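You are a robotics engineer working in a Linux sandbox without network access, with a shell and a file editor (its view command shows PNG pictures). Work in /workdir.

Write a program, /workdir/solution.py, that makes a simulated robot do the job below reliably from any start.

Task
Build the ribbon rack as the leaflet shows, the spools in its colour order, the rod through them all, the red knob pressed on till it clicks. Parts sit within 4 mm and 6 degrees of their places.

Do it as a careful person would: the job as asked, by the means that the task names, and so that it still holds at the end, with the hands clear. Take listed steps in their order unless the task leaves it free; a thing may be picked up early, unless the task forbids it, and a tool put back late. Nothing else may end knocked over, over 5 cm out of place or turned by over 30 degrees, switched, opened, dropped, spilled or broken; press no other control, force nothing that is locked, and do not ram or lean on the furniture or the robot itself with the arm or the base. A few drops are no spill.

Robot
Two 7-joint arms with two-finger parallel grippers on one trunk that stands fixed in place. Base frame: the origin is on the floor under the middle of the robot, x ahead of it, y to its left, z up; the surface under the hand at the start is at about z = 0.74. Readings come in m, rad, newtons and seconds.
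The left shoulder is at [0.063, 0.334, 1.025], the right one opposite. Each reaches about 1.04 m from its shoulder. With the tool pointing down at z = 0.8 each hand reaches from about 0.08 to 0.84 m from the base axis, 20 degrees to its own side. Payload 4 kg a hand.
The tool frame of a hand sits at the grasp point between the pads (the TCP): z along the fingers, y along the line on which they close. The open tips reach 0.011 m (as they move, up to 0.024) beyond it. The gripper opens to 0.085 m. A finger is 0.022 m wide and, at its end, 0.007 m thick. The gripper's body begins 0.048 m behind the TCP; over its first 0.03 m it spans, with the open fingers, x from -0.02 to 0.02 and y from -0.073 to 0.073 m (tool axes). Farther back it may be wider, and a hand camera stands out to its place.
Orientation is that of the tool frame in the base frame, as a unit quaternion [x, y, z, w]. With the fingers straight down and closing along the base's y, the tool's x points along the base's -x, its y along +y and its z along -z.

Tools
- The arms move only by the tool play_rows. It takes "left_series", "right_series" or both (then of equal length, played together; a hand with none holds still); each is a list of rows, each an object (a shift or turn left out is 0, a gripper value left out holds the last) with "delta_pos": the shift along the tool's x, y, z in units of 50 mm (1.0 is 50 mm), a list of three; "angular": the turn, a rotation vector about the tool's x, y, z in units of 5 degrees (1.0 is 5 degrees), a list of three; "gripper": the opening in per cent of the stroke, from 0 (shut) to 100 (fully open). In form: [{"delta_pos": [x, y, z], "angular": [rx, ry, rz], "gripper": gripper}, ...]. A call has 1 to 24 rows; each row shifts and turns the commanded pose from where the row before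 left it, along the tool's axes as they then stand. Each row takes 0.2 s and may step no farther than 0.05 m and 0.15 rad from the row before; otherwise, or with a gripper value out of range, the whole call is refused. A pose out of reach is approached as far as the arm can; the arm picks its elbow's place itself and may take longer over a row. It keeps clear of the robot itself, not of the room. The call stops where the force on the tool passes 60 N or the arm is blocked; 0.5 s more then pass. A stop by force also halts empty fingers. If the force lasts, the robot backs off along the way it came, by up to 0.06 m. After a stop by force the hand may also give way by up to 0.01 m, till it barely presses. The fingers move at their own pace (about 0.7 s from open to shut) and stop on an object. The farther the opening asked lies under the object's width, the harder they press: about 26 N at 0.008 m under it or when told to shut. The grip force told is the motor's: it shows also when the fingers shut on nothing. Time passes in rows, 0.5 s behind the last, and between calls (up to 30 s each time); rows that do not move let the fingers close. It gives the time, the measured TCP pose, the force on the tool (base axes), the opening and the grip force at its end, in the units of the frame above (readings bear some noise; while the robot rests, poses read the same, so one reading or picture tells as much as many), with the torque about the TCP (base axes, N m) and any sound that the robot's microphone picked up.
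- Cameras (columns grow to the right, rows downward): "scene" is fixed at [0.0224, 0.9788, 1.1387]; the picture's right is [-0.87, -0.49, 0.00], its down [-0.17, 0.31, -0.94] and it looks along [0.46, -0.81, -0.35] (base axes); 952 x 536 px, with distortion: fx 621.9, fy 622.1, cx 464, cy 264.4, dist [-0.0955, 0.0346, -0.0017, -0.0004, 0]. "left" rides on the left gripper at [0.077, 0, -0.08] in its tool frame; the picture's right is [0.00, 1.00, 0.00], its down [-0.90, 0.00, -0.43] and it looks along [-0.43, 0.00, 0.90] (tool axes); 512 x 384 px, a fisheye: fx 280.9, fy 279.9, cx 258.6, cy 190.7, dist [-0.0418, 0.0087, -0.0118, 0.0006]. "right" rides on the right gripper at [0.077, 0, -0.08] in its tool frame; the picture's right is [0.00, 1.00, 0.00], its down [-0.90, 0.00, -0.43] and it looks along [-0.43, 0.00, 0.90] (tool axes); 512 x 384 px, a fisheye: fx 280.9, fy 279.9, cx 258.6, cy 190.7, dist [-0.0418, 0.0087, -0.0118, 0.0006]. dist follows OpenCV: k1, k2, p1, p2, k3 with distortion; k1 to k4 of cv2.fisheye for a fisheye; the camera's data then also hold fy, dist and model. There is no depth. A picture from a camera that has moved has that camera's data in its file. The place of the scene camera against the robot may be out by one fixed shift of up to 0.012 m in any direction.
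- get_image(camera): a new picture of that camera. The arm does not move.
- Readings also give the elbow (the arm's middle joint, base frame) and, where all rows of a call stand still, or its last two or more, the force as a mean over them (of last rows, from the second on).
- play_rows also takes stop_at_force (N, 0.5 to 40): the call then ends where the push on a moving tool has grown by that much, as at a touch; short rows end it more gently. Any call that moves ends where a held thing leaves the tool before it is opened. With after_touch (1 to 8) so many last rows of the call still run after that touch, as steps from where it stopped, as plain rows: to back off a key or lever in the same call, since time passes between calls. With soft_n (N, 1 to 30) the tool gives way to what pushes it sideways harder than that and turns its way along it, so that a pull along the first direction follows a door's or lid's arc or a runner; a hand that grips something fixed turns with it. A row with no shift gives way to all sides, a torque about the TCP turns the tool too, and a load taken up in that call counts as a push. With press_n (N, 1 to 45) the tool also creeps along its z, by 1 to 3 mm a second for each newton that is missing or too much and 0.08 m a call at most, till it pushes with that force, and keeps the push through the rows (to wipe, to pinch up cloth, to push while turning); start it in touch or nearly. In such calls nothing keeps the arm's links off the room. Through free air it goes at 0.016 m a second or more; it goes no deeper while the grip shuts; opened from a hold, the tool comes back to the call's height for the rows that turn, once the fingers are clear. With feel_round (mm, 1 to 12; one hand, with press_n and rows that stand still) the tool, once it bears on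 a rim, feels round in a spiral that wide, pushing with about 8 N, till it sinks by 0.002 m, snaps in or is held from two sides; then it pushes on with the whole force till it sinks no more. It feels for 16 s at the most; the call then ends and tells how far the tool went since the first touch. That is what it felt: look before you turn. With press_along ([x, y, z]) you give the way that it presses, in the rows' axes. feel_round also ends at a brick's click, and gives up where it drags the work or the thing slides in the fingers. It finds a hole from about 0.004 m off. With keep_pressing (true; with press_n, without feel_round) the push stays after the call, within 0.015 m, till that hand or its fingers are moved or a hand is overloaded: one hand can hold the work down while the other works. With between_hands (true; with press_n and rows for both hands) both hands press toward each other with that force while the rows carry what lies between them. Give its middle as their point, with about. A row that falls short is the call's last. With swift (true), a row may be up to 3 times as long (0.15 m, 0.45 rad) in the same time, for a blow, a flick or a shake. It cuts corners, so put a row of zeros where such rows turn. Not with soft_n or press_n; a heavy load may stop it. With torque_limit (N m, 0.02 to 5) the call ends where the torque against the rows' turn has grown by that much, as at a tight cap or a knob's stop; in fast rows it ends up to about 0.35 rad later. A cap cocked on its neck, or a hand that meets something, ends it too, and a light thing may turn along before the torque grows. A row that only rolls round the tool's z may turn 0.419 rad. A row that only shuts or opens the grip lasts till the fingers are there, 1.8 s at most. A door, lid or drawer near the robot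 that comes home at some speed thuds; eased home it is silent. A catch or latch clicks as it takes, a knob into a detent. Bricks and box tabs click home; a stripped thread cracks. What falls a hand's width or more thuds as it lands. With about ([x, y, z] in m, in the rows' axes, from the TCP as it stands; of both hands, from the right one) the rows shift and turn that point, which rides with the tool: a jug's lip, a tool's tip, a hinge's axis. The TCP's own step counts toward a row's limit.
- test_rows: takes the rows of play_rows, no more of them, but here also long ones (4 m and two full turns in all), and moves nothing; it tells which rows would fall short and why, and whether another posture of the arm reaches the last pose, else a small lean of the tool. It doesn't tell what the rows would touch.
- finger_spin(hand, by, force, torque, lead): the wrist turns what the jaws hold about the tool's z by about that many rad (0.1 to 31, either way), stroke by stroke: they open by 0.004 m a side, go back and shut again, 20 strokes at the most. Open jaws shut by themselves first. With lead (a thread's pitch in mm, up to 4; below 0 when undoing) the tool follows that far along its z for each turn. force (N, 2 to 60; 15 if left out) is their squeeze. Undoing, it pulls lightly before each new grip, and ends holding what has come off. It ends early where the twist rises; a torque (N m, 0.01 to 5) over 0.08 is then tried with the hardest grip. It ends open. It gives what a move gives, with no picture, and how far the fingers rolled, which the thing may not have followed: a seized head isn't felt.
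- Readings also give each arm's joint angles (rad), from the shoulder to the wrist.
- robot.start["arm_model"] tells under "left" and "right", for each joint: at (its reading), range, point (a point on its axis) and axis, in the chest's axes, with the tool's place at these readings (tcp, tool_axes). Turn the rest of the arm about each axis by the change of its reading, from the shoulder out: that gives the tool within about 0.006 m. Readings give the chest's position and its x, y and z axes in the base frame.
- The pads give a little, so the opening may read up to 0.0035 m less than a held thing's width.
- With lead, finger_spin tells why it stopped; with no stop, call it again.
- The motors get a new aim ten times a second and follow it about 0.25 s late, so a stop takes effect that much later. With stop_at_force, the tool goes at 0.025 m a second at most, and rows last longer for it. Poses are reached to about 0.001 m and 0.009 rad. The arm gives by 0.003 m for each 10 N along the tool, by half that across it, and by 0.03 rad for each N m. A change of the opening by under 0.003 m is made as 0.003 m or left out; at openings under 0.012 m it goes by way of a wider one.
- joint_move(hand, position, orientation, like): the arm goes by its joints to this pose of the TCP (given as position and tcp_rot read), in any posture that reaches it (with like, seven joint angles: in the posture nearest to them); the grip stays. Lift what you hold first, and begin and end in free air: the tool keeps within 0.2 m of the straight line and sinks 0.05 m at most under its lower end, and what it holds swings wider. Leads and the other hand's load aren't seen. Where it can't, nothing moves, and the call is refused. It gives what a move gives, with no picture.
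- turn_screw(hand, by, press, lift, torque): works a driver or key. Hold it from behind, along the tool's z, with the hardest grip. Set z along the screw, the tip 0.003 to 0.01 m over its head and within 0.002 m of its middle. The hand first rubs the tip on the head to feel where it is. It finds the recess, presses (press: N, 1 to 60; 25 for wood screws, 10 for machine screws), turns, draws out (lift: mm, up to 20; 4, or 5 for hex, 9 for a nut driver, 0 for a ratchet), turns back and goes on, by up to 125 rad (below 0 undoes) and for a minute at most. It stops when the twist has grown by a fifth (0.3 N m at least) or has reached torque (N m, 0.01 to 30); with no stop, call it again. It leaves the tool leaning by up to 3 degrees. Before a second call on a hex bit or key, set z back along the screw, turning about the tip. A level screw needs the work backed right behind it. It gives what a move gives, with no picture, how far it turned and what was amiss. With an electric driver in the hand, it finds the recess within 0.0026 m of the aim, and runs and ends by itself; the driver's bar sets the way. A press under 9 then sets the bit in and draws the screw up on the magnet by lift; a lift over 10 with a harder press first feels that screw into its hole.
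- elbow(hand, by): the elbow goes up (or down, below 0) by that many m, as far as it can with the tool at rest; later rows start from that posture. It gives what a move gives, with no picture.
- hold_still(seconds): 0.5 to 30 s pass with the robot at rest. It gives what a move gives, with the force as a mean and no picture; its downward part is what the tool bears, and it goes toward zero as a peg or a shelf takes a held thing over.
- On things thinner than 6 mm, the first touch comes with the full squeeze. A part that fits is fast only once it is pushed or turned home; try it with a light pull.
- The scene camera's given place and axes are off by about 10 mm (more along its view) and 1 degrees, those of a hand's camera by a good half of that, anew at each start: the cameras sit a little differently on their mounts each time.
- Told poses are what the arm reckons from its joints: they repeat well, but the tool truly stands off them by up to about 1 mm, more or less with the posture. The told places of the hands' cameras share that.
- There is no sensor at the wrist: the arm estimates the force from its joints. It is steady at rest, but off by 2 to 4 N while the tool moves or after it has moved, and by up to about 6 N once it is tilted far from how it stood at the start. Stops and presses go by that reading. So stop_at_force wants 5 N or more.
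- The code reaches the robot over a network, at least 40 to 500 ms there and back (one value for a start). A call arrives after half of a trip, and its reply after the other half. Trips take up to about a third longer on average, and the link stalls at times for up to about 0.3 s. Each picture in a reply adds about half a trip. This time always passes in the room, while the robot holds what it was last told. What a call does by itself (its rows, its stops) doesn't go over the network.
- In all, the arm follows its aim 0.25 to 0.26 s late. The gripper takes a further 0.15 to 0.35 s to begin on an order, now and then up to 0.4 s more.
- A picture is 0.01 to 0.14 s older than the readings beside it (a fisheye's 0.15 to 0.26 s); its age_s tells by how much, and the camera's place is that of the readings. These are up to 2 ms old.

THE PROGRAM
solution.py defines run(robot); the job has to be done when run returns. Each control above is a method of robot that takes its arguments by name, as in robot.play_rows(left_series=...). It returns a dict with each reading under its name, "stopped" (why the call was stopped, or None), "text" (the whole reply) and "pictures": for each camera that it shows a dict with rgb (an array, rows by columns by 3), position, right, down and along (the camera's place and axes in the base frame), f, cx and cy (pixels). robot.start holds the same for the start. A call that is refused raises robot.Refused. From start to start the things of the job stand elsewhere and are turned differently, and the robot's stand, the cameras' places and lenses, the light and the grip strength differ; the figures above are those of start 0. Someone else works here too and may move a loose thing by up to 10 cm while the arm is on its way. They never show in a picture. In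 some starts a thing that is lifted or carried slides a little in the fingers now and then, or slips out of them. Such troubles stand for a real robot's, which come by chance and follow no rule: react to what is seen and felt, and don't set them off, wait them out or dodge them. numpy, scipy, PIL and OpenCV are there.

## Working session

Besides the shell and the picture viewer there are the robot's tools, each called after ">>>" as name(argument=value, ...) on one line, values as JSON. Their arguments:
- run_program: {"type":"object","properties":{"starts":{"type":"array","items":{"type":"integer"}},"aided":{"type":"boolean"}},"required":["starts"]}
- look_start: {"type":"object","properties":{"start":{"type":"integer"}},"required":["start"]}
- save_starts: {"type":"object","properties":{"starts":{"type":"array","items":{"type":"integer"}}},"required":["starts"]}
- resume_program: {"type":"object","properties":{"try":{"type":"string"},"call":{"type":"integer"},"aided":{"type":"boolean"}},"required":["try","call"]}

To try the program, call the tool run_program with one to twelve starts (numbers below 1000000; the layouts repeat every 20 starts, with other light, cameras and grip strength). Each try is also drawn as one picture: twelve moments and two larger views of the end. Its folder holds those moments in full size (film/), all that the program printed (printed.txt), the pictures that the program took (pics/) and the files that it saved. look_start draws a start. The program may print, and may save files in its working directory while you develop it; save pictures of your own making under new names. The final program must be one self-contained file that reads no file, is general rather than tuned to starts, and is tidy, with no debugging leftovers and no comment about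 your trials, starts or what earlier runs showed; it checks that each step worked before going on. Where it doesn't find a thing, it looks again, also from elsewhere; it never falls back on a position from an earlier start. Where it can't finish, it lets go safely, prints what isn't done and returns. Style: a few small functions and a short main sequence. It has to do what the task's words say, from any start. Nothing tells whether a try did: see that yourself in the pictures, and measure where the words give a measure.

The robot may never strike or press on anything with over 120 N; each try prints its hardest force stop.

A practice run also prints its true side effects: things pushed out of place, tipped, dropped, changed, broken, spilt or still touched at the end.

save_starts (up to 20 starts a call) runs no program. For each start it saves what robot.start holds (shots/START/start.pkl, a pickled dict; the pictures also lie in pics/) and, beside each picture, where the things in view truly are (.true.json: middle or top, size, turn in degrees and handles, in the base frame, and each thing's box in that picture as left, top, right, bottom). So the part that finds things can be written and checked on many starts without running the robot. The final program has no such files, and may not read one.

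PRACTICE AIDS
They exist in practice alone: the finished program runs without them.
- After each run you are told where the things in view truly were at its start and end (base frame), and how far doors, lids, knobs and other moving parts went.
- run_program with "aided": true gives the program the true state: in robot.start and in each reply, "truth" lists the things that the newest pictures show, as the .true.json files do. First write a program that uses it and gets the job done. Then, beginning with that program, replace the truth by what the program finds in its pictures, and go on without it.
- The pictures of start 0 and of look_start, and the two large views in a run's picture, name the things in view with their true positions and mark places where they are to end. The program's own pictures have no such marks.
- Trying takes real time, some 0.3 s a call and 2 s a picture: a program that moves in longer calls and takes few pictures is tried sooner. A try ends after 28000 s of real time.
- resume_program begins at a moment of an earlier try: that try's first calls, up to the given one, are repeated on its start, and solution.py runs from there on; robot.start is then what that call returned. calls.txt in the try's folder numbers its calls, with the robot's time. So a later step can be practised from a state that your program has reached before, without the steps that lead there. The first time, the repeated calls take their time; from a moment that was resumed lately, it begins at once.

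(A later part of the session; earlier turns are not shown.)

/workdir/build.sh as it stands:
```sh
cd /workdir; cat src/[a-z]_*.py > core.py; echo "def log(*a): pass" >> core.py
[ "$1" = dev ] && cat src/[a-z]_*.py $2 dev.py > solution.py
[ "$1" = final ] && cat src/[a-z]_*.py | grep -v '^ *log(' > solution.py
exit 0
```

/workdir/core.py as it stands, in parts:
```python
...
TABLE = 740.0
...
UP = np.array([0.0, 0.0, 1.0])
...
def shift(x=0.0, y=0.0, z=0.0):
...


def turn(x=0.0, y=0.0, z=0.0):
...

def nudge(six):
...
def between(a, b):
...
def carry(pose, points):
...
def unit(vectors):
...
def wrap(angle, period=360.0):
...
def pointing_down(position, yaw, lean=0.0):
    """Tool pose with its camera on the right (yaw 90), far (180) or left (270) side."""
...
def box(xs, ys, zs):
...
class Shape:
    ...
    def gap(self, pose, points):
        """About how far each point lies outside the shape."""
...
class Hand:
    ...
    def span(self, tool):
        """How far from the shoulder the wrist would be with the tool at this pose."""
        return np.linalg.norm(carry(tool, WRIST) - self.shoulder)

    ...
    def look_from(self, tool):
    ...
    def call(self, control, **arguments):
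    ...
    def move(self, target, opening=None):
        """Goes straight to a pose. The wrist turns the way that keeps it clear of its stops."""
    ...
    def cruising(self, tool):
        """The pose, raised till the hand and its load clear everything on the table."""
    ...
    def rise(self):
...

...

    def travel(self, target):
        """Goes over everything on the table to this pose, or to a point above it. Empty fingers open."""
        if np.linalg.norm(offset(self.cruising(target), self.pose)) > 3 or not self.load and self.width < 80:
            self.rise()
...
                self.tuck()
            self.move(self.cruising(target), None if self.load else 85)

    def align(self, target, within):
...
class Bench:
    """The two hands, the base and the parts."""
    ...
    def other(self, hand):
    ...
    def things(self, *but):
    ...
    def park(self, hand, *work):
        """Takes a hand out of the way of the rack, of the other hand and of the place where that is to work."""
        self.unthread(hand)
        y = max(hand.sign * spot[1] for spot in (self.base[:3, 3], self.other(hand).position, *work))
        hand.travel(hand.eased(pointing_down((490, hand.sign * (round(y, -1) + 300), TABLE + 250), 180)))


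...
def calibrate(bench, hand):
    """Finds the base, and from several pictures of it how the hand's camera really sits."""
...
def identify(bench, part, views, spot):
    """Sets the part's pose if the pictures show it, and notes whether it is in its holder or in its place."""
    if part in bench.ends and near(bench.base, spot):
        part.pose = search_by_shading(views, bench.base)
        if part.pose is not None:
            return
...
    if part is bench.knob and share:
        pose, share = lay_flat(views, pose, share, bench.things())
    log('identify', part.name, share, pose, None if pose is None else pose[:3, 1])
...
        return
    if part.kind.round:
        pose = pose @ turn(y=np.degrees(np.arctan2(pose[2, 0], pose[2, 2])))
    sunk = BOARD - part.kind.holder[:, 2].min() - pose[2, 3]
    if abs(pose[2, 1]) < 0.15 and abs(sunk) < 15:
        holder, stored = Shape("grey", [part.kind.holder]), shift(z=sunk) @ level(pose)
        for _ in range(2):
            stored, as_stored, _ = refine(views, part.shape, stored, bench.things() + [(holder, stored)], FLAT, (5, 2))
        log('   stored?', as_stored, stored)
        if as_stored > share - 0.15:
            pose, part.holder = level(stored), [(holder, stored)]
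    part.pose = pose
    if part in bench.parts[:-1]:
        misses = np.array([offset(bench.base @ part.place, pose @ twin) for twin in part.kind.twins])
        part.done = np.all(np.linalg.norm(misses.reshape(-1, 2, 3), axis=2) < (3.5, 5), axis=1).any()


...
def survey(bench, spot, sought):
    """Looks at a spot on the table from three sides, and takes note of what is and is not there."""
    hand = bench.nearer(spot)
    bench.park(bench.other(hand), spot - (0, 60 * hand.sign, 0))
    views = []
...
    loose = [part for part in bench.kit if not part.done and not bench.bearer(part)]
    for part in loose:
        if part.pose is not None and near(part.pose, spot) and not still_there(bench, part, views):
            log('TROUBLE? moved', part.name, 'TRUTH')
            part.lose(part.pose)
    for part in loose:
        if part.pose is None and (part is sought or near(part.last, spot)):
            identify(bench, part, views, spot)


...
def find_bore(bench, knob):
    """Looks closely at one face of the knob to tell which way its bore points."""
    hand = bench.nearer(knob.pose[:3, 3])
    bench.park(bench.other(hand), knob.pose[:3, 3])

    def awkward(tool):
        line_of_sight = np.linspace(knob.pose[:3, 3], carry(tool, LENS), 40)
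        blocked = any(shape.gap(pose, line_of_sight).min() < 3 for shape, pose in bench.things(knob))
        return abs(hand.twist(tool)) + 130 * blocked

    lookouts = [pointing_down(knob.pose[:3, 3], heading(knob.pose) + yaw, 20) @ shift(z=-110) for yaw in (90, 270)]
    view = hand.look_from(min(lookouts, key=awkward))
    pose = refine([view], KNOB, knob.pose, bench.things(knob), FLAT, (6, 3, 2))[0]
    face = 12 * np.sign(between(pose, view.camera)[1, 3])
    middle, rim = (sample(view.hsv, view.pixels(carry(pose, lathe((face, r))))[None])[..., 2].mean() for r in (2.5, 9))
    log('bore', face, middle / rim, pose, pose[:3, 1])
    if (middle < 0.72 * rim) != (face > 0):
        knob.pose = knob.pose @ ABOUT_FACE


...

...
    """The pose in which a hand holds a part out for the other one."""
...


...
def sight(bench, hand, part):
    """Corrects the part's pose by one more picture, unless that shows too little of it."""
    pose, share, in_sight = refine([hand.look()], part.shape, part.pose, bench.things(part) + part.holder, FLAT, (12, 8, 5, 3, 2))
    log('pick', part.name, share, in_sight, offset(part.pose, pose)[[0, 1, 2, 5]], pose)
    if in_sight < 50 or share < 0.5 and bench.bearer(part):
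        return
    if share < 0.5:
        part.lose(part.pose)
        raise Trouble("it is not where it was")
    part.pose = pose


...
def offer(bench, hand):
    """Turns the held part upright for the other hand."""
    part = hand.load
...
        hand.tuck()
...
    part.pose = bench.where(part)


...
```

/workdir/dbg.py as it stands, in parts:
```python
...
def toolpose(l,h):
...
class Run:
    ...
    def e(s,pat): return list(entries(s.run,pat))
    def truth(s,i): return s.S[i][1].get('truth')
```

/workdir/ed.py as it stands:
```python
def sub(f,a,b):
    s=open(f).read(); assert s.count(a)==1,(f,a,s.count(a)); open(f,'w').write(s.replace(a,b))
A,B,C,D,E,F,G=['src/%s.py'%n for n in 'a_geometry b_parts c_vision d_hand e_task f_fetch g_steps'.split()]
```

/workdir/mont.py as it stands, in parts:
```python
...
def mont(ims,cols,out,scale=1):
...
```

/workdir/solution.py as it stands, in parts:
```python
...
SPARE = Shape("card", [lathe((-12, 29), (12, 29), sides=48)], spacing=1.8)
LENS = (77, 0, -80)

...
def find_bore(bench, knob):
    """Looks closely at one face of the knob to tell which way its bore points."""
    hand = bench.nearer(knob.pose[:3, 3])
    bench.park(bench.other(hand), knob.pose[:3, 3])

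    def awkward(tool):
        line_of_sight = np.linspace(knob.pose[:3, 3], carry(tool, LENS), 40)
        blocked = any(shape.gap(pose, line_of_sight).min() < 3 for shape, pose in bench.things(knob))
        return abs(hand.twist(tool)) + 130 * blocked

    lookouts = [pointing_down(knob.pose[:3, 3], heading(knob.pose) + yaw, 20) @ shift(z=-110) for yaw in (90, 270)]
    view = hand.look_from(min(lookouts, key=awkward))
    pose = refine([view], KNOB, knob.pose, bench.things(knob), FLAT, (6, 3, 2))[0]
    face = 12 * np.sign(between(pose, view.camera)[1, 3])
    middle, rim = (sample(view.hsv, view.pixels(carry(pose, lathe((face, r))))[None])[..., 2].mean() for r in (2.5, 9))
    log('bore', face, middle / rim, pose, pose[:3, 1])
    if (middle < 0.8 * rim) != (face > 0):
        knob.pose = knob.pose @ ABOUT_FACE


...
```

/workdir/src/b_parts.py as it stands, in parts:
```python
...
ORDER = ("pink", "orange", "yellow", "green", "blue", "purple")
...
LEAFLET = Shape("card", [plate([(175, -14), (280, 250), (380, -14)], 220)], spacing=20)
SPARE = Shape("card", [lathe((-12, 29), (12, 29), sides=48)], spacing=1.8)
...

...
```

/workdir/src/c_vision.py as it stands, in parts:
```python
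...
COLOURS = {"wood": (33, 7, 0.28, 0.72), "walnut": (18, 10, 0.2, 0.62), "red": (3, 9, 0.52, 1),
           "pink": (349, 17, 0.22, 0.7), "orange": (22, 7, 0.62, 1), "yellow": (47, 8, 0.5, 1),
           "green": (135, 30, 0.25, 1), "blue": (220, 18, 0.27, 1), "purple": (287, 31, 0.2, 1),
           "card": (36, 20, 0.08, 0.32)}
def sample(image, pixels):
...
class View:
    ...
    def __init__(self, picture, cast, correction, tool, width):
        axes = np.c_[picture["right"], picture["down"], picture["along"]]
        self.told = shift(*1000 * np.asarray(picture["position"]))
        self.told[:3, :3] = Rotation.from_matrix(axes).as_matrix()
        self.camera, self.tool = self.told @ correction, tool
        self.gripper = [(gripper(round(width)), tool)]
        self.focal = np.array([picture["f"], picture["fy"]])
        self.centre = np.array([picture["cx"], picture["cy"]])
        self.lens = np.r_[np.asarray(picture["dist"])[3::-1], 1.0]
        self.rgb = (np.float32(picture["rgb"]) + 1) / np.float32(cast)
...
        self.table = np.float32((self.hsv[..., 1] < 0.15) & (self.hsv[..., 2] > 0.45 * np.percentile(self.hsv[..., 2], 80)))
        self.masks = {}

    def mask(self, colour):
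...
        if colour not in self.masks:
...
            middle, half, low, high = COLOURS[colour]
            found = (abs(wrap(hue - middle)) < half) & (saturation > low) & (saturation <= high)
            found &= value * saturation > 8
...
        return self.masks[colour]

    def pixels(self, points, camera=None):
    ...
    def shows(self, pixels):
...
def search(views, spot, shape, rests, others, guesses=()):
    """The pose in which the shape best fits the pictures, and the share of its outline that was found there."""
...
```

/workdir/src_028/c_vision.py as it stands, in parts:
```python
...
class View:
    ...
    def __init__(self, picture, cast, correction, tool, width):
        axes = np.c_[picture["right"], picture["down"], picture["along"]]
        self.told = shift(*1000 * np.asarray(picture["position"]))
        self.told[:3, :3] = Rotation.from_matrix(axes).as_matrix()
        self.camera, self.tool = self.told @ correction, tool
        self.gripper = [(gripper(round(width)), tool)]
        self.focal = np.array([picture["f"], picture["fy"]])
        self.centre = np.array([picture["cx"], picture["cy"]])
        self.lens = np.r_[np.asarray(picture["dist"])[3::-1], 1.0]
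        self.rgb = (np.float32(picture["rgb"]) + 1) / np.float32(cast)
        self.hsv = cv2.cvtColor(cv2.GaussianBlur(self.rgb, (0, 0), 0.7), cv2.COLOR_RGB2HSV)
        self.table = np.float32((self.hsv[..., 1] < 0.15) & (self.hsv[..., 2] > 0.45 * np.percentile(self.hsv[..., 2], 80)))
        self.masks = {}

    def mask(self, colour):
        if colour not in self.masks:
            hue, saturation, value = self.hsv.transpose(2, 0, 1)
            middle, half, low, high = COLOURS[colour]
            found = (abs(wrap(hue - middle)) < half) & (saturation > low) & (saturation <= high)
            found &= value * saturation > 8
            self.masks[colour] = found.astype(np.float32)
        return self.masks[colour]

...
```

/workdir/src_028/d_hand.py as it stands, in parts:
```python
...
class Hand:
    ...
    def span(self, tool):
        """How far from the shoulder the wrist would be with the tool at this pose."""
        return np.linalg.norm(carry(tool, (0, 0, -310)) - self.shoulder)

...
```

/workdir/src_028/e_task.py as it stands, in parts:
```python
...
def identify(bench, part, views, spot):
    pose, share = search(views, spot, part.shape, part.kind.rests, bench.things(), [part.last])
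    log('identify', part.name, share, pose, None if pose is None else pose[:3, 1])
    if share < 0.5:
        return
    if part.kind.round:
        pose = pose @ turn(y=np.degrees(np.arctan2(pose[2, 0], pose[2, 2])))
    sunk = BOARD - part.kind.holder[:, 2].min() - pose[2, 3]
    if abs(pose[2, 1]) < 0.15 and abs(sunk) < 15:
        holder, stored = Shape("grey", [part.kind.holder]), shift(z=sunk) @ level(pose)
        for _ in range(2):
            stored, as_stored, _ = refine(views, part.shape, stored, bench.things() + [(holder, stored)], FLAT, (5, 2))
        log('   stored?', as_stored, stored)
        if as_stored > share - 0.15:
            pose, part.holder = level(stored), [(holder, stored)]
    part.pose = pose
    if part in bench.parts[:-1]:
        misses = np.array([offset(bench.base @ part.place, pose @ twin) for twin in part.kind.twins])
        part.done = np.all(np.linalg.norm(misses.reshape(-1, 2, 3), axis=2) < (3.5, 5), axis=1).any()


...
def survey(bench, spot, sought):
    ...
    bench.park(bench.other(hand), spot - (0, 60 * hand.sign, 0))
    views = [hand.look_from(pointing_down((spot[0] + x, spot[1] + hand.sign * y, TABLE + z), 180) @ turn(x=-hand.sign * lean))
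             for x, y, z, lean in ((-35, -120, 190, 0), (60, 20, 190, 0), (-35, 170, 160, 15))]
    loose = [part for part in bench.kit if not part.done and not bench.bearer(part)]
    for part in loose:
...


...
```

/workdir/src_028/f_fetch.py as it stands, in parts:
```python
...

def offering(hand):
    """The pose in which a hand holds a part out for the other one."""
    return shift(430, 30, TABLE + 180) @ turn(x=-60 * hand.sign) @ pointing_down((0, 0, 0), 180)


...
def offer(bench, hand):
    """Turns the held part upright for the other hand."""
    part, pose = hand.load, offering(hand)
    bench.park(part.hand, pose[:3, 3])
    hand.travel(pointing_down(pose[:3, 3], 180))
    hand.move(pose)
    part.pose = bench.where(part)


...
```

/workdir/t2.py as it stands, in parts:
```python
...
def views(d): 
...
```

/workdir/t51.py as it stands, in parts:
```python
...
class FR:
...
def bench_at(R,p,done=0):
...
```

```bash
cd /workdir && python - <<'E'
from ed import *
sub(E,"0.8 * rim","0.72 * rim")
sub(E,'''    pose, share = search(views, spot, part.shape, part.kind.rests, bench.things(), [part.last])
''','''    guesses = [part.last] + [bench.base @ shift(0, y, 40) for y in range(-100, 101, 10)]
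    pose, share = search(views, spot, part.shape, part.kind.rests, bench.things(), guesses)
''')
sub(E,'''    if share < 0.5:
        return
    if part.kind.round''','''    if share < 0.5 or LEAFLET.gap(bench.first_base, pose[None, :3, 3]) < -10:
        return
    if part.kind.round''')
sub(C,'''        self.hsv = cv2.cvtColor(cv2.GaussianBlur(self.rgb, (0, 0), 0.7), cv2.COLOR_RGB2HSV)
''','''        smooth = cv2.GaussianBlur(self.rgb, (0, 0), 0.7)
        self.hsv = cv2.cvtColor(smooth, cv2.COLOR_RGB2HSV)
        burnt = smooth * (smooth * cast > 244) * (self.hsv[..., 1:2] > 0.15)
        self.unburnt = np.array([cv2.cvtColor(smooth + more * burnt, cv2.COLOR_RGB2HSV) for more in (0, 0.08, 0.16, 0.26)])
''')
sub(C,'''    def mask(self, colour):
        if colour not in self.masks:
            hue, saturation, value = self.hsv.transpose(2, 0, 1)
''','''    def mask(self, colour):
        """Where the picture has this colour, or may have it in truth where it is overexposed."""
        if colour not in self.masks:
            hue, saturation, value = np.moveaxis(self.unburnt, -1, 0)
''')
sub(C,"found.astype(np.float32)","np.float32(found.any(axis=0))")
sub(D,'''            self.rise()
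            self.move(self.cruising(target), None if self.load else 85)
''','''            self.rise()
            if not self.load:
                self.tuck()
            self.move(self.cruising(target), None if self.load else 85)
''')
sub(D,'''    def travel(self, target):''','''    def tuck(self):
        """Raises the elbow if it has swung out to the side, where it could meet a wall."""
        outward = self.sign * unit(np.cross(UP, carry(self.pose, WRIST) - self.shoulder))
        if (1000 * np.asarray(self.readings[self.side + "_elbow"]) - self.shoulder) @ outward > 50:
            self.call(self.robot.elbow, hand=self.side, by=0.2)

    def travel(self, target):''')
sub(D,"carry(tool, (0, 0, -310))","carry(tool, WRIST)")
sub(B,"LENS = (77, 0, -80)","LENS, WRIST = (77, 0, -80), (0, 0, -310)")
sub(F,'''def offering(hand):
    """The pose in which a hand holds a part out for the other one."""
    return shift(430, 30, TABLE + 180) @ turn(x=-60 * hand.sign) @ pointing_down((0, 0, 0), 180)''','''def offering(hand, roll=60):
    """The pose in which a hand holds a part out for the other one."""
    return shift(430, 30, TABLE + 180) @ turn(x=-roll * hand.sign) @ pointing_down((0, 0, 0), 180)''')
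sub(F,'''    part, pose = hand.load, offering(hand)
    bench.park(part.hand, pose[:3, 3])
    hand.travel(pointing_down(pose[:3, 3], 180))
    hand.move(pose)
''','''    part = hand.load
    bench.park(part.hand, offering(hand)[:3, 3])
    hand.travel(offering(hand, 0))
    for roll in (30, 45, 60):
        hand.tuck()
        hand.move(offering(hand, roll))
''')
sub(E,'''    views = [hand.look_from(pointing_down((spot[0] + x, spot[1] + hand.sign * y, TABLE + z), 180) @ turn(x=-hand.sign * lean))
             for x, y, z, lean in ((-35, -120, 190, 0), (60, 20, 190, 0), (-35, 170, 160, 15))]
''','''    views = []
    for x, y, z, lean in ((-35, -120, 190, 0), (60, 20, 190, 0), (-35, 170, 160, 15)):
        y = np.clip(spot[1] + hand.sign * y, bench.first_base[1, 3] - 480, bench.first_base[1, 3] + 480)
        views.append(hand.look_from(pointing_down((spot[0] + x, y, TABLE + z), 180) @ turn(x=-hand.sign * lean)))
''')
sub(E,'''        y = max(hand.sign * spot[1] for spot in (self.base[:3, 3], self.other(hand).position, *work))
''','''        y = max(hand.sign * spot[1] for spot in (self.base[:3, 3], self.other(hand).position, *work))
''')
E
sh build.sh; cat > t60.py <<'E'
from t51 import *
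R=Run('029_start72')
for p in (22,28,31,34,37):
    b=bench_at(R,p); e=b.ends[0]; e.last=shift(480,40,835); views=[R.v(i) for i in range(p-2,p+1)]
    spot=toolpose(R.S[p-1][2],R.S[p][0])[:3,3]-(60,0,0)
    core.log=lambda *a: print('  ',a[2:4],a[4],a[5][:3,3]) if 'cand' in a[0] and p==22 else None
    identify(b,e,views,spot); print(p,spot,None if e.pose is None else (e.pose[:3,3],e.pose[:3,1]))
core.log=lambda *a: print('  ',*a[:5]) if 'calib' in a[0] or 'cand' in a[0] else None
R=Run('029_start74'); R.C={}
for p0 in (0,6):
    b=Bench(FR(R.S[0][2])); it=iter(range(p0,p0+6)); h=b.right
    h.look=lambda: R.v(next(it)); h.move=h.travel=lambda *a:None; b.park=lambda *a:None
    try: calibrate(b,h); print(b.base[:3,3])
    except Trouble as e: print(e)
ims=[]
for p in (0,1,5):
    v=R.v(p); im=np.zeros((384,512,3),np.uint8)
    for c,bgr in dict(card=(120,120,120),wood=(90,170,220),walnut=(30,50,110),red=(0,0,255),pink=(200,150,255),orange=(0,130,255),yellow=(0,255,255),green=(0,200,0),blue=(255,80,0),purple=(200,0,150)).items(): im[v.mask(c)>0]=bgr
    ims+=[np.uint8(v.rgb.clip(0,255))[...,::-1],im]
mont(ims[::2]+ims[1::2],3,'v/m.png',1)
E
OMP_NUM_THREADS=1 python t60.py | sed 's/array//g; s/np.float64//g' | cut -c1-170
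```

```text
   ((0.8023952095808383), (0.5187458791974058)) [  390  1439     0 22488] [479.05  66.19 798.17]
   ((0.6056782334384858), (0.3194686618745696)) [  588  1199     0 10349] [682.92 134.62 777.19]
   ((0.4645161290322581), (0.16220443128671325)) [ 471 1175    0 9782] [661.89 -18.55 771.45]
   ((0.660377358490566), (0.37740842387834117)) [ 446 1120    0 8482] [687.15 145.24 760.12]
   ((0.15), (-0.17389817048943126)) [   40   146     0 13444] [707.21  -7.42 767.45]
22 [488.6  17.7 929.2] (([479.05,  66.19, 798.17]), ([-0.18,  0.98,  0.02]))
28 [521.6 113.4 930.5] (([478.91,  65.31, 797.07]), ([-0.16,  0.99, -0.  ]))
31 [663.5 -38.9 929. ] None
34 [522.1 -97.4 930.2] None
37 [361.9 112.6 929. ] (([346.59, 377.81, 787.28]), ([ 0.96, -0.01, -0.28]))
      cand wood 0.26956521739130435 0.20026348721906473 [ 2509 18748     0     0]
      cand wood 0.22608695652173913 0.19834107548479055 [ 4325 20218     0     0]
      cand wood 0.21929824561403508 0.15506233380980464 [ 3257 19361     0     0]
      cand wood 0.26956521739130435 0.26218451392335035 [ 3877 20354     0     0]
      cand wood 0.23275862068965517 0.14951476985128706 [ 3988 19437     0     0]
   calib right [ 0.47  3.9   8.35 -0.18  0.33  0.22] [ 41 154 217 156 161 227] [75  3  3 49 13  3]
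the pictures of the base do not agree
      cand wood 0.3217391304347826 0.21074776767412917 [ 2290 20141     0     0]
      cand wood 0.5508474576271186 0.44585790347290355 [ 2049 20061     0     0]
      cand wood 0.33620689655172414 0.20664082175203674 [ 1958 19490     0     0]
      cand wood 0.6666666666666666 0.6383666979615642 [ 1908 19440     0     0]
      cand wood 0.30434782608695654 0.19185798335555238 [ 2662 20137     0     0]
   calib right [-0.18  3.76  8.3  -0.23  0.48  0.18] [ 80 152 230 200 179 230] [76  2  0 18  8  0]
the pictures of the base do not agree
```

View /workdir/v/m.png

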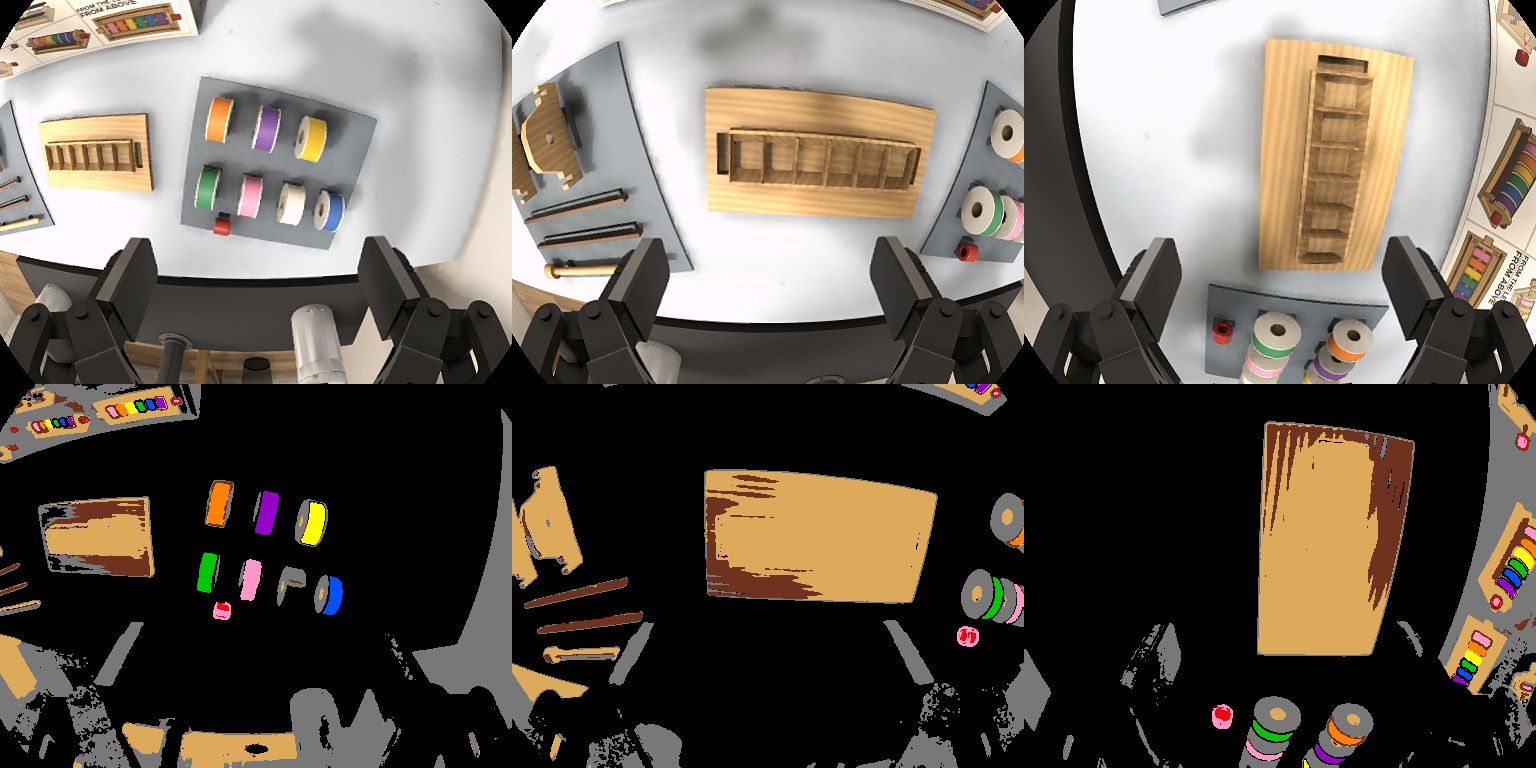

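```bash
cd /workdir && cat > t61.py <<'E'
from t51 import *
R=Run('029_start74'); R.C={'right':nudge([0.47,3.9,8.35,-0.18,0.33,0.22])}
acc=collections.defaultdict(list)
for p in range(0,48):
    v=R.v(p); raw=np.float32(R.S[p][1]['pictures']['right']['rgb']); eye=v.camera[:3,3]
    for t in R.truth(p):
        c=np.array(t['centre'])*1000; n=t['name'].split()[0]; sets=[]
        if 'rack base' in t['name']: sets=[('wood',carry(shift(*c)@turn(z=t['yaw']+90),box((-54,-45,45,54),range(-104,105,4),(0,))))]
        elif n in ORDER:
            P=shift(*c)@turn(z=t['yaw']); sets=[(n,carry(P,[(28.4*np.sin(a),y,28.4*np.cos(a)) for a in np.linspace(-.6,.6,13) for y in (-5,0,5)]))]
            s=np.sign(between(P,v.camera)[1,3])
            if abs(unit(between(P,v.camera)[:3,3])[1])>0.4: sets.append(('card',carry(P,[(20*np.sin(a),12*s,20*np.cos(a)) for a in np.linspace(-1,1,9)])))
        elif n=='red': sets=[('red',c+box((-4,0,4),(-4,0,4),(12,)))]
        elif n=='spool': sets=[('rod',carry(shift(*c)@turn(z=11),[(0,y,4) for y in range(-90,90,5)]))]
        for k,P in sets:
            px=v.pixels(P); ok=v.shows(px)&(px[:,1]<230)
            if ok.any(): acc[k].append(np.c_[sample(v.hsv,px[ok][None])[0],sample(raw,px[ok][None])[0].max(1)])
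for k,a in acc.items():
    a=np.vstack(a); b=a[a[:,3]>246]; m=COLOURS.get(k,COLOURS['wood'])[0]; u=a[a[:,3]<=246]
    f=lambda b:(np.percentile(wrap(b[:,0]-m)+m,[2,50,98]).round(),np.percentile(b[:,1],[2,50,98])) if len(b) else ''
    print(k,len(a),len(b),*f(b),'| unclipped',*f(u))
E
OMP_NUM_THREADS=1 python t61.py
```

```text
wood 8959 4297 [33. 41. 56.] [0.27 0.38 0.47] | unclipped [31. 33. 34.] [0.43 0.48 0.54]
pink 269 134 [337. 346. 351.] [0.21 0.3  0.4 ] | unclipped [343. 351. 352.] [0.22 0.4  0.41]
orange 317 184 [25. 30. 34.] [0.56 0.73 0.79] | unclipped [24. 25. 31.] [0.69 0.79 0.8 ]
yellow 312 211 [45. 47. 59.] [0.67 0.75 0.78] | unclipped [45. 45. 46.] [0.75 0.77 0.78]
green 652 0 | unclipped [124. 132. 134.] [0.32 0.43 0.46]
blue 233 0 | unclipped [217. 218. 218.] [0.43 0.53 0.55]
purple 312 0 | unclipped [280. 281. 283.] [0.34 0.4  0.42]
rod 148 148 [44. 53. 55.] [0.24 0.28 0.33] | unclipped
red 74 0 | unclipped [5. 5. 6.] [0.55 0.71 0.73]
card 351 0 | unclipped [34. 36. 38.] [0.15 0.17 0.2 ]
```

```bash
cd /workdir && ls && wc -l src/* && cat src/c_vision.py
```

```text
build.sh
cal0.py
col.py
collect.py
core.py
dbg.py
dev.py
drops.py
drops2.py
e1.py
e2.py
ed.py
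elb.py
fing.pkl
geo.py
ik.py
lay.py
lg.sh
lib0.py
m003.npy
meas.py
mont.py
pics
prep.py
pv.py
res.py
runs
shots
solution.py
src
src_028
src_v1
st.sh
start0
stats.py
t1.py
t10.py
t11.py
t12.py
t13.py
t2.py
t20.py
t21.py
t3.py
t30.py
t31.py
t32.py
t33.py
t34.py
t35.py
t36.py
t37.py
t38.py
t39.py
t4.py
t40.py
t5.py
t50.py
t51.py
t52.py
t53.py
t54.py
t55.py
t56.py
t57.py
t58.py
t59.py
t6.py
t60.py
t61.py
t7.py
t8.py
t9.pkl
t9.py
v
  154 src/a_geometry.py
   79 src/b_parts.py
  274 src/c_vision.py
  197 src/d_hand.py
  247 src/e_task.py
  131 src/f_fetch.py
  223 src/g_steps.py
 1305 total


# ---------------------------------------------------------------- seeing

# Hue, its half range, and the range of saturation, once the table is balanced to grey.
COLOURS = {"wood": (33, 7, 0.28, 0.72), "walnut": (18, 10, 0.2, 0.62), "red": (3, 9, 0.52, 1),
           "pink": (349, 17, 0.22, 0.7), "orange": (22, 7, 0.62, 1), "yellow": (47, 8, 0.5, 1),
           "green": (135, 30, 0.25, 1), "blue": (220, 18, 0.27, 1), "purple": (287, 31, 0.2, 1),
           "card": (36, 20, 0.08, 0.32)}


def sample(image, pixels):
    pixels = pixels.astype(np.float32)
    return cv2.remap(image, pixels[..., 0], pixels[..., 1], cv2.INTER_LINEAR)


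def colour_cast(picture):
    """The tint of the nearly grey surfaces that fill most of a picture."""
    flat = cv2.blur(np.float32(picture["rgb"]), (5, 5))[::4, ::4].reshape(-1, 3)
    lit, cast = flat[(flat.min(axis=1) > 50) & (flat.max(axis=1) < 250)], np.ones(3)
    for greyness in (0.65, 0.8):
        grey = lit[(lit / cast).min(axis=1) > greyness * (lit / cast).max(axis=1)]
        cast = np.median(grey / grey.mean(axis=1, keepdims=True), axis=0) if len(grey) > 100 else cast
    return cast


class View:
    """One picture of a hand's fisheye camera, with the place that it was taken from."""

    def __init__(self, picture, cast, correction, tool, width):
        axes = np.c_[picture["right"], picture["down"], picture["along"]]
        self.told = shift(*1000 * np.asarray(picture["position"]))
        self.told[:3, :3] = Rotation.from_matrix(axes).as_matrix()
        self.camera, self.tool = self.told @ correction, tool
        self.gripper = [(gripper(round(width)), tool)]
        self.focal = np.array([picture["f"], picture["fy"]])
        self.centre = np.array([picture["cx"], picture["cy"]])
        self.lens = np.r_[np.asarray(picture["dist"])[3::-1], 1.0]
        self.rgb = (np.float32(picture["rgb"]) + 1) / np.float32(cast)
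        smooth = cv2.GaussianBlur(self.rgb, (0, 0), 0.7)
        self.hsv = cv2.cvtColor(smooth, cv2.COLOR_RGB2HSV)
        burnt = smooth * (smooth * cast > 244) * (self.hsv[..., 1:2] > 0.15)
        self.unburnt = np.array([cv2.cvtColor(smooth + more * burnt, cv2.COLOR_RGB2HSV) for more in (0, 0.08, 0.16, 0.26)])
        self.table = np.float32((self.hsv[..., 1] < 0.15) & (self.hsv[..., 2] > 0.45 * np.percentile(self.hsv[..., 2], 80)))
        self.masks = {}

    def mask(self, colour):
        """Where the picture has this colour, or may have it in truth where it is overexposed."""
        if colour not in self.masks:
            hue, saturation, value = np.moveaxis(self.unburnt, -1, 0)
            middle, half, low, high = COLOURS[colour]
            found = (abs(wrap(hue - middle)) < half) & (saturation > low) & (saturation <= high)
            found &= value * saturation > 8
            self.masks[colour] = np.float32(found.any(axis=0))
        return self.masks[colour]

    def pixels(self, points, camera=None):
        camera = self.camera if camera is None else camera
        local = (points - camera[:3, 3]) @ camera[:3, :3]
        angle = np.arctan2(np.linalg.norm(local[..., :2], axis=-1), local[..., 2])
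        bent = angle * np.polyval(self.lens, np.minimum(angle, 1.15) ** 2)
        return unit(local[..., :2]) * bent[..., None] * self.focal + self.centre

    def shows(self, pixels):
        size = np.array(self.rgb.shape[1::-1])
        inside = np.all((pixels > 4) & (pixels < size - 5), axis=-1)
        return inside & (np.linalg.norm((pixels - self.centre) / self.focal, axis=-1) < 0.93)


def outline(view, camera, shape, pose, others):
    """The shape's edge points at which its colour is seen to end, their pixels and outward normals."""
    eye = camera[:3, 3]
    sight = unit((eye - pose[:3, 3]) @ pose[:3, :3] - shape.points)
    one, two = ((side * sight).sum(axis=1) for side in shape.sides)
    rounded = (shape.sides[0] * shape.sides[1]).sum(axis=1) > 0.9
    keep = np.where(rounded, one * two < 0, np.maximum(one, two) > 0.15)
    keep &= view.shows(view.pixels(carry(pose, shape.points), camera))
    points, tangents = carry(pose, shape.points[keep]), shape.tangents[keep] @ pose[:3, :3].T
    distance = np.linalg.norm(points - eye, axis=1)
    step = unit(np.cross(points - eye, tangents)) * distance[:, None] / view.focal[0]
    margin = np.maximum(2.5, 2 * view.focal[0] / distance[:, None])
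    rays = np.vstack([unit(points + k * step - eye) for k in (-margin, -0.2, 0.2, margin)])
    things = [(shape, pose)] + others
    depths = np.vstack([np.full((1, len(rays)), 1e6)] + [s.depths(p, eye, rays) for s, p in things])
    first = depths.argmin(axis=0).reshape(4, -1)
    colours = np.array([""] + [colour for s, _ in things for colour in s.colours])[first]
    hidden = (first > len(shape.solids)) & (depths.min(axis=0).reshape(4, -1) < distance)
    rank = ((first > 0) & (first <= len(shape.solids))) * (1 + (colours == shape.colour))
    seen = (colours[0] == colours[1]) & (colours[1] != colours[2]) & (colours[2] == colours[3])
    seen &= (rank[1] != rank[2]) & ~hidden.any(axis=0)
    pixels = view.pixels(points, camera)
    normals = unit(view.pixels(points + 0.1 * tangents, camera) - pixels)[:, ::-1] * (1, -1)
    outward = view.pixels(points + np.sign(rank[1] - rank[2])[:, None] * step, camera) - pixels
    normals *= np.sign((normals * outward).sum(axis=1))[:, None]
    return shape.points[keep][seen], pixels[seen], normals[seen], np.where(rank[1] > rank[2], *colours[1:3])[seen]


def find_edges(view, pixels, normals, colours, reach):
    """How many pixels along each normal its colour ends, and whether it does."""
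    if not len(pixels):
        return np.zeros(0), np.zeros(0, bool)
    steps, rows = np.arange(-reach - 4, reach + 4.1, 0.5), np.arange(len(pixels))
    lines = pixels[:, None] + steps[:, None] * normals[:, None]
    inside = sum(sample(view.mask(colour), lines) * (colours == colour)[:, None] for colour in set(colours))
    light = 255 * (sample(view.rgb, lines) / 255) ** 2.2
    mirrored_in_pad = (colours == "card")[:, None] & (light[..., 1] < 0.5 * (light[..., 1] * inside).max(axis=1, keepdims=True))
    inside[mirrored_in_pad] = 0
    ending = -gaussian_filter1d(inside, 2.5, order=1, mode="nearest")
    rough = (ending * np.exp(-0.3 * (steps / reach) ** 2)).argmax(axis=1)
    beyond = steps - steps[rough, None]
    contrast = unit((light * (-np.sign(beyond) * (abs(beyond) < 2.6))[..., None]).sum(axis=1))
    contrast[colours == "wood"] = 1, 0, -1
    slope = -gaussian_filter1d((light * contrast[:, None]).sum(axis=2), 1.5, order=1, mode="nearest")
    peak = np.where(abs(beyond) <= 1.5, slope, -np.inf).argmax(axis=1).clip(1, len(steps) - 2)
    before, top, after = (slope[rows, peak + k] for k in (-1, 0, 1))
    where = steps[peak] + (0.25 * (after - before) / np.maximum(2 * top - before - after, 1e-6)).clip(-0.5, 0.5)
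    return where, (ending[rows, rough] > 0.09) & (top > 0.1) & (abs(where) <= reach)


def fit(model, spread, reaches):
    """Finds the parameters, near zero by their spread, that lay the model's outlines on the pictures' edges.

    model(parameters) lists (view, camera pose, shape, its pose, other shapes with their poses).
    Returns the parameters, and for each entry how many outline points matched and were expected.
    """
    spread = np.asarray(spread, float)
    x = np.zeros(len(spread))
    for reach in reaches:
        matches, expected = [], []
        for view, camera, shape, pose, others in model(x * spread):
            points, pixels, normals, colours = outline(view, camera, shape, pose, others)
            where, good = find_edges(view, pixels, normals, colours, reach)
            matches.append((points[good], (pixels + where[:, None] * normals)[good], normals[good]))
            expected.append(len(points))

        def misses(x):
            return [((view.pixels(carry(pose, points), camera) - edges) * normals).sum(axis=1)
                    for (view, camera, _, pose, _), (points, edges, normals) in zip(model(x * spread), matches)]

        miss = np.concatenate(misses(x))
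        slopes = np.array([(np.concatenate(misses(x + d)) - miss) / 1e-3 for d in 1e-3 * np.eye(len(x))])
        step = np.zeros(len(x))
        for scale in np.linspace(reach, max(0.4, reach / 5), 6):
            weights = 1 / (1 + ((miss + step @ slopes) / scale) ** 2) ** 2
            step = -np.linalg.solve((slopes * weights) @ slopes.T + np.eye(len(x)), (slopes * weights) @ miss + x)
        x = x + step
    return x * spread, np.array([(abs(miss) < 1.2).sum() for miss in misses(x)]), np.array(expected)


def refine(views, shape, pose, others, spread, reaches):
    """The shape's pose fitted to the pictures, the share of its outline found there, and how much of it is in sight."""
    x, matched, expected = fit(lambda x: [(v, v.camera, shape, nudged(pose, x), others + v.gripper) for v in views],
                               spread, reaches)
    return nudged(pose, x), matched.sum() / max(expected.sum(), 20), expected.sum()


def spread_of(patch):
    """The middle of a patch and the direction of its length."""
    x, y, width, height = cv2.boundingRect(patch.view(np.uint8))
    m = cv2.moments(np.uint8(patch[y:y + height + 1, x:x + width + 1]), True)
    angle = np.degrees(np.arctan2(2 * m["mu11"], m["mu20"] - m["mu02"])) / 2
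    return np.array([m["m10"], m["m01"]]) / max(m["m00"], 1) + (x, y), angle


class Plan:
    """A picture laid out over the table at one pixel to the mm, marked where it shows a shape's colours
    and no known thing accounts for them."""
    SIZE = 600
    BARE, COLOUR, CARD, HIDDEN = range(4)
    WORTH = np.array([[0, 0, 0, 0], [-1, 1, -1, 0], [-0.5, -0.5, 0.5, 0]])

    def __init__(self, view, spot, shape, others):
        self.shape, self.eye, self.origin = shape, view.camera[:3, 3], np.r_[spot[:2] - self.SIZE / 2, DECK]
        ys, xs = np.indices((self.SIZE, self.SIZE), np.float32)[:, ::4, ::4]
        points = self.origin + np.dstack([xs + 1.5, ys + 1.5, 0 * xs])
        (fingers, tool), pixels = view.gripper[0], view.pixels(points)
        free = np.isinf(fingers.depths(tool, self.eye, unit(points.reshape(-1, 3) - self.eye))).all(axis=0)
        seen = view.shows(pixels) & free.reshape(xs.shape)
        front_edge = np.cumsum((seen * (sample(view.table, pixels) - 0.4)).sum(axis=0)).argmin()
        seen[:, :front_edge + 3] = False
        unseen = np.kron(~seen, np.ones((4, 4), np.uint8))
        shadows = [(other.colours, self.shadow(pose, other)) for other, pose in others]
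        self.marks = np.uint8(sum((shadow for _, shadow in shadows), unseen) > 0) * self.HIDDEN
        for mark, colour in enumerate(dict.fromkeys(shape.colours), self.COLOUR):
            known = cv2.dilate(sum((shadow for colours, shadow in shadows if colour in colours), unseen), np.ones((7, 7))) > 0
            self.marks[known & (self.marks == self.BARE)] = self.HIDDEN
            self.marks[~known & (sample(view.mask(colour), cv2.resize(pixels, known.shape)) > 0.5)] = mark

    def shadow(self, pose, shape=None):
        shape, image = shape or self.shape, np.zeros((self.SIZE, self.SIZE), np.uint8)
        for i in np.argsort(-np.linalg.norm(carry(pose, shape.middles) - self.eye, axis=1)):
            rays = carry(pose, shape.solids[i]) - self.eye
            flat = self.eye - self.origin + rays * (DECK - self.eye[2]) / np.minimum(rays[:, 2:], -5)
            mark = self.COLOUR if shape.colours[i] == shape.colour else self.CARD
            cv2.fillConvexPoly(image, cv2.convexHull(np.int32(8 * flat[:, :2])), mark, shift=3)
        return image

    def tally(self, pose):
        """How many pixels of each mark lie where the shape, at this pose, would have each of its own."""
        shadow = self.shadow(pose)
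        x, y, width, height = cv2.boundingRect(shadow)
        window = np.s_[y:y + height, x:x + width]
        return np.bincount((4 * shadow[window] + self.marks[window]).ravel(), minlength=12).reshape(3, 4)

    def guesses(self, rests):
        """Poses in which the shape would lie over the largest patches of its colour."""
        mask = cv2.morphologyEx(np.uint8(self.marks == self.COLOUR), cv2.MORPH_OPEN, np.ones((3, 3)))
        _, labels, stats, _ = cv2.connectedComponentsWithStats(cv2.morphologyEx(mask, cv2.MORPH_CLOSE, np.ones((7, 7))))
        patches = [spread_of(labels == i) for i in np.argsort(-stats[:, 4])[1:5] if stats[i, 4] > 50]
        for (middle, length), rest, yaw in itertools.product(patches, rests, range(0, 360, 90 if self.shape.radius > 100 else 18)):
            place = self.origin[:2] + middle
            for _ in range(3):
                pose = shift(*place, BOARD - carry(rest, self.shape.corners)[:, 2].min()) @ turn(z=length + yaw) @ rest
                place = place + 0.9 * (middle - spread_of(self.shadow(pose) == self.COLOUR)[0]).clip(-60, 60)
            yield from (shift(*(self.eye - pose[:3, 3]) * share) @ pose for share in (0, 0.08, 0.16))


def search(views, spot, shape, rests, others, guesses=()):
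    """The pose in which the shape best fits the pictures, and the share of its outline that was found there."""
    plans = [Plan(view, spot, shape, others) for view in views]
    arms = np.array([np.linalg.norm(np.delete(shape.corners, axis, 1), axis=1).max() for axis in range(3)])
    options = {"initial_simplex": np.vstack([np.zeros(6), np.diag(np.r_[5, 5, 5, np.degrees(6 / arms)])]), "maxfev": 200}

    def loss(x, pose):
        return -(Plan.WORTH * sum(plan.tally(pose @ nudge(x)) for plan in plans)).sum()

    guesses = sorted([*guesses, *(pose for plan in plans for pose in plan.guesses(rests))], key=lambda g: loss(np.zeros(6), g))
    best = 0, None, 0
    for _ in range(5):
        if not guesses or best[0] > 0.85:
            break
        first = guesses[0]
        guesses = [g for g in guesses if np.linalg.norm((g - first)[:3, 3]) > 25 or abs(g[:3, 1] @ first[:3, 1]) < 0.9
                   or shape.radius > 100 and g[:3, 0] @ first[:3, 0] < 0.7]
        pose = first @ nudge(minimize(loss, np.zeros(6), (first,), "Nelder-Mead", options=options).x)
        pose, share, _ = refine(views, shape, pose, others, (3, 3, 3, 8, 8, 8), (5, 3, 2, 2))
        bare, coloured, card, hidden = tally = sum(plan.tally(pose) for plan in plans)[Plan.COLOUR]
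        askew = min(abs(abs(pose[2, 1]) - abs(rest[2, 1])) for rest in rests)
        score = share - 0.3 * (hidden / max(tally.sum(), 1) + askew)
        log('   cand', shape.colour, share, score, tally, pose)
        if score > best[0] and coloured > 50 + 0.1 * (bare + card) + 0.05 * hidden:
            best = score, pose, share
    return best[1:]


def lay_flat(views, pose, share, others):
    """The knob's outline says little about its tilt: prefers a pose in which it lies or stands flat."""
    flats = [refine(views, KNOB, shift(*pose[:3, 3]) @ rest, others, (3, 3, 3, 0.03, 0.03, 10), (5, 3, 2, 2))[:2]
             for rest in [turn(z=yaw) for yaw in range(0, 360, 30)] + [turn(x=90), turn(x=-90)]]
    flat = max(flats, key=lambda found: found[1])
    return flat if flat[1] > share - 0.15 else (pose, share)


def search_by_shading(views, base):
    """Finds an end that lies on the base, wood on wood, by its dark hole and the shading along its edges."""
    def brightness(points):
        return np.log([sample(view.hsv, view.pixels(points))[..., 2] + 1 for view in views])

    spots = carry(base, box(range(-60, 61, 3), range(-111, 112, 3), range(10, 32, 3)))
    hole, face = (brightness(spots[:, None] + lathe((0, radius), sides=10)[:, [0, 2, 1]]) for radius in (3, 11))
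    contrast = np.median(face.min(axis=2) - hole.mean(axis=2), axis=0)
    outward = unit(sum(END.sides) * (1, 0, 1))
    rim = (END.points[:, 1] > 4.9) & (END.gap(UPRIGHT, END.points + 2 * outward) > 1)
    pairs = np.array([END.points[rim] + side * outward[rim] for side in (-1.5, 1.5)])

    def loss(x, pose):
        return -abs(np.diff(brightness(carry(pose @ nudge(x), pairs)), axis=1)).clip(0, 0.3).mean()

    guesses = [shift(*spots[contrast.argmax()]) @ turn(*tilt) @ turn(z=yaw) @ turn(x=90) @ shift(0, -5, -3.5)
               for tilt in box((-15, 0, 15), (-15, 0, 15), (0,)) for yaw in range(0, 360, 3)]
    pose = min(guesses, key=functools.partial(loss, np.zeros(6)))
    best = minimize(loss, np.zeros(6), (pose,), "Nelder-Mead", options={"initial_simplex": 2 * np.eye(7, 6)})
    log('shading', contrast.max(), best.fun, pose @ nudge(best.x))
    return pose @ nudge(best.x) if contrast.max() > 0.6 and best.fun < -0.16 else None
```

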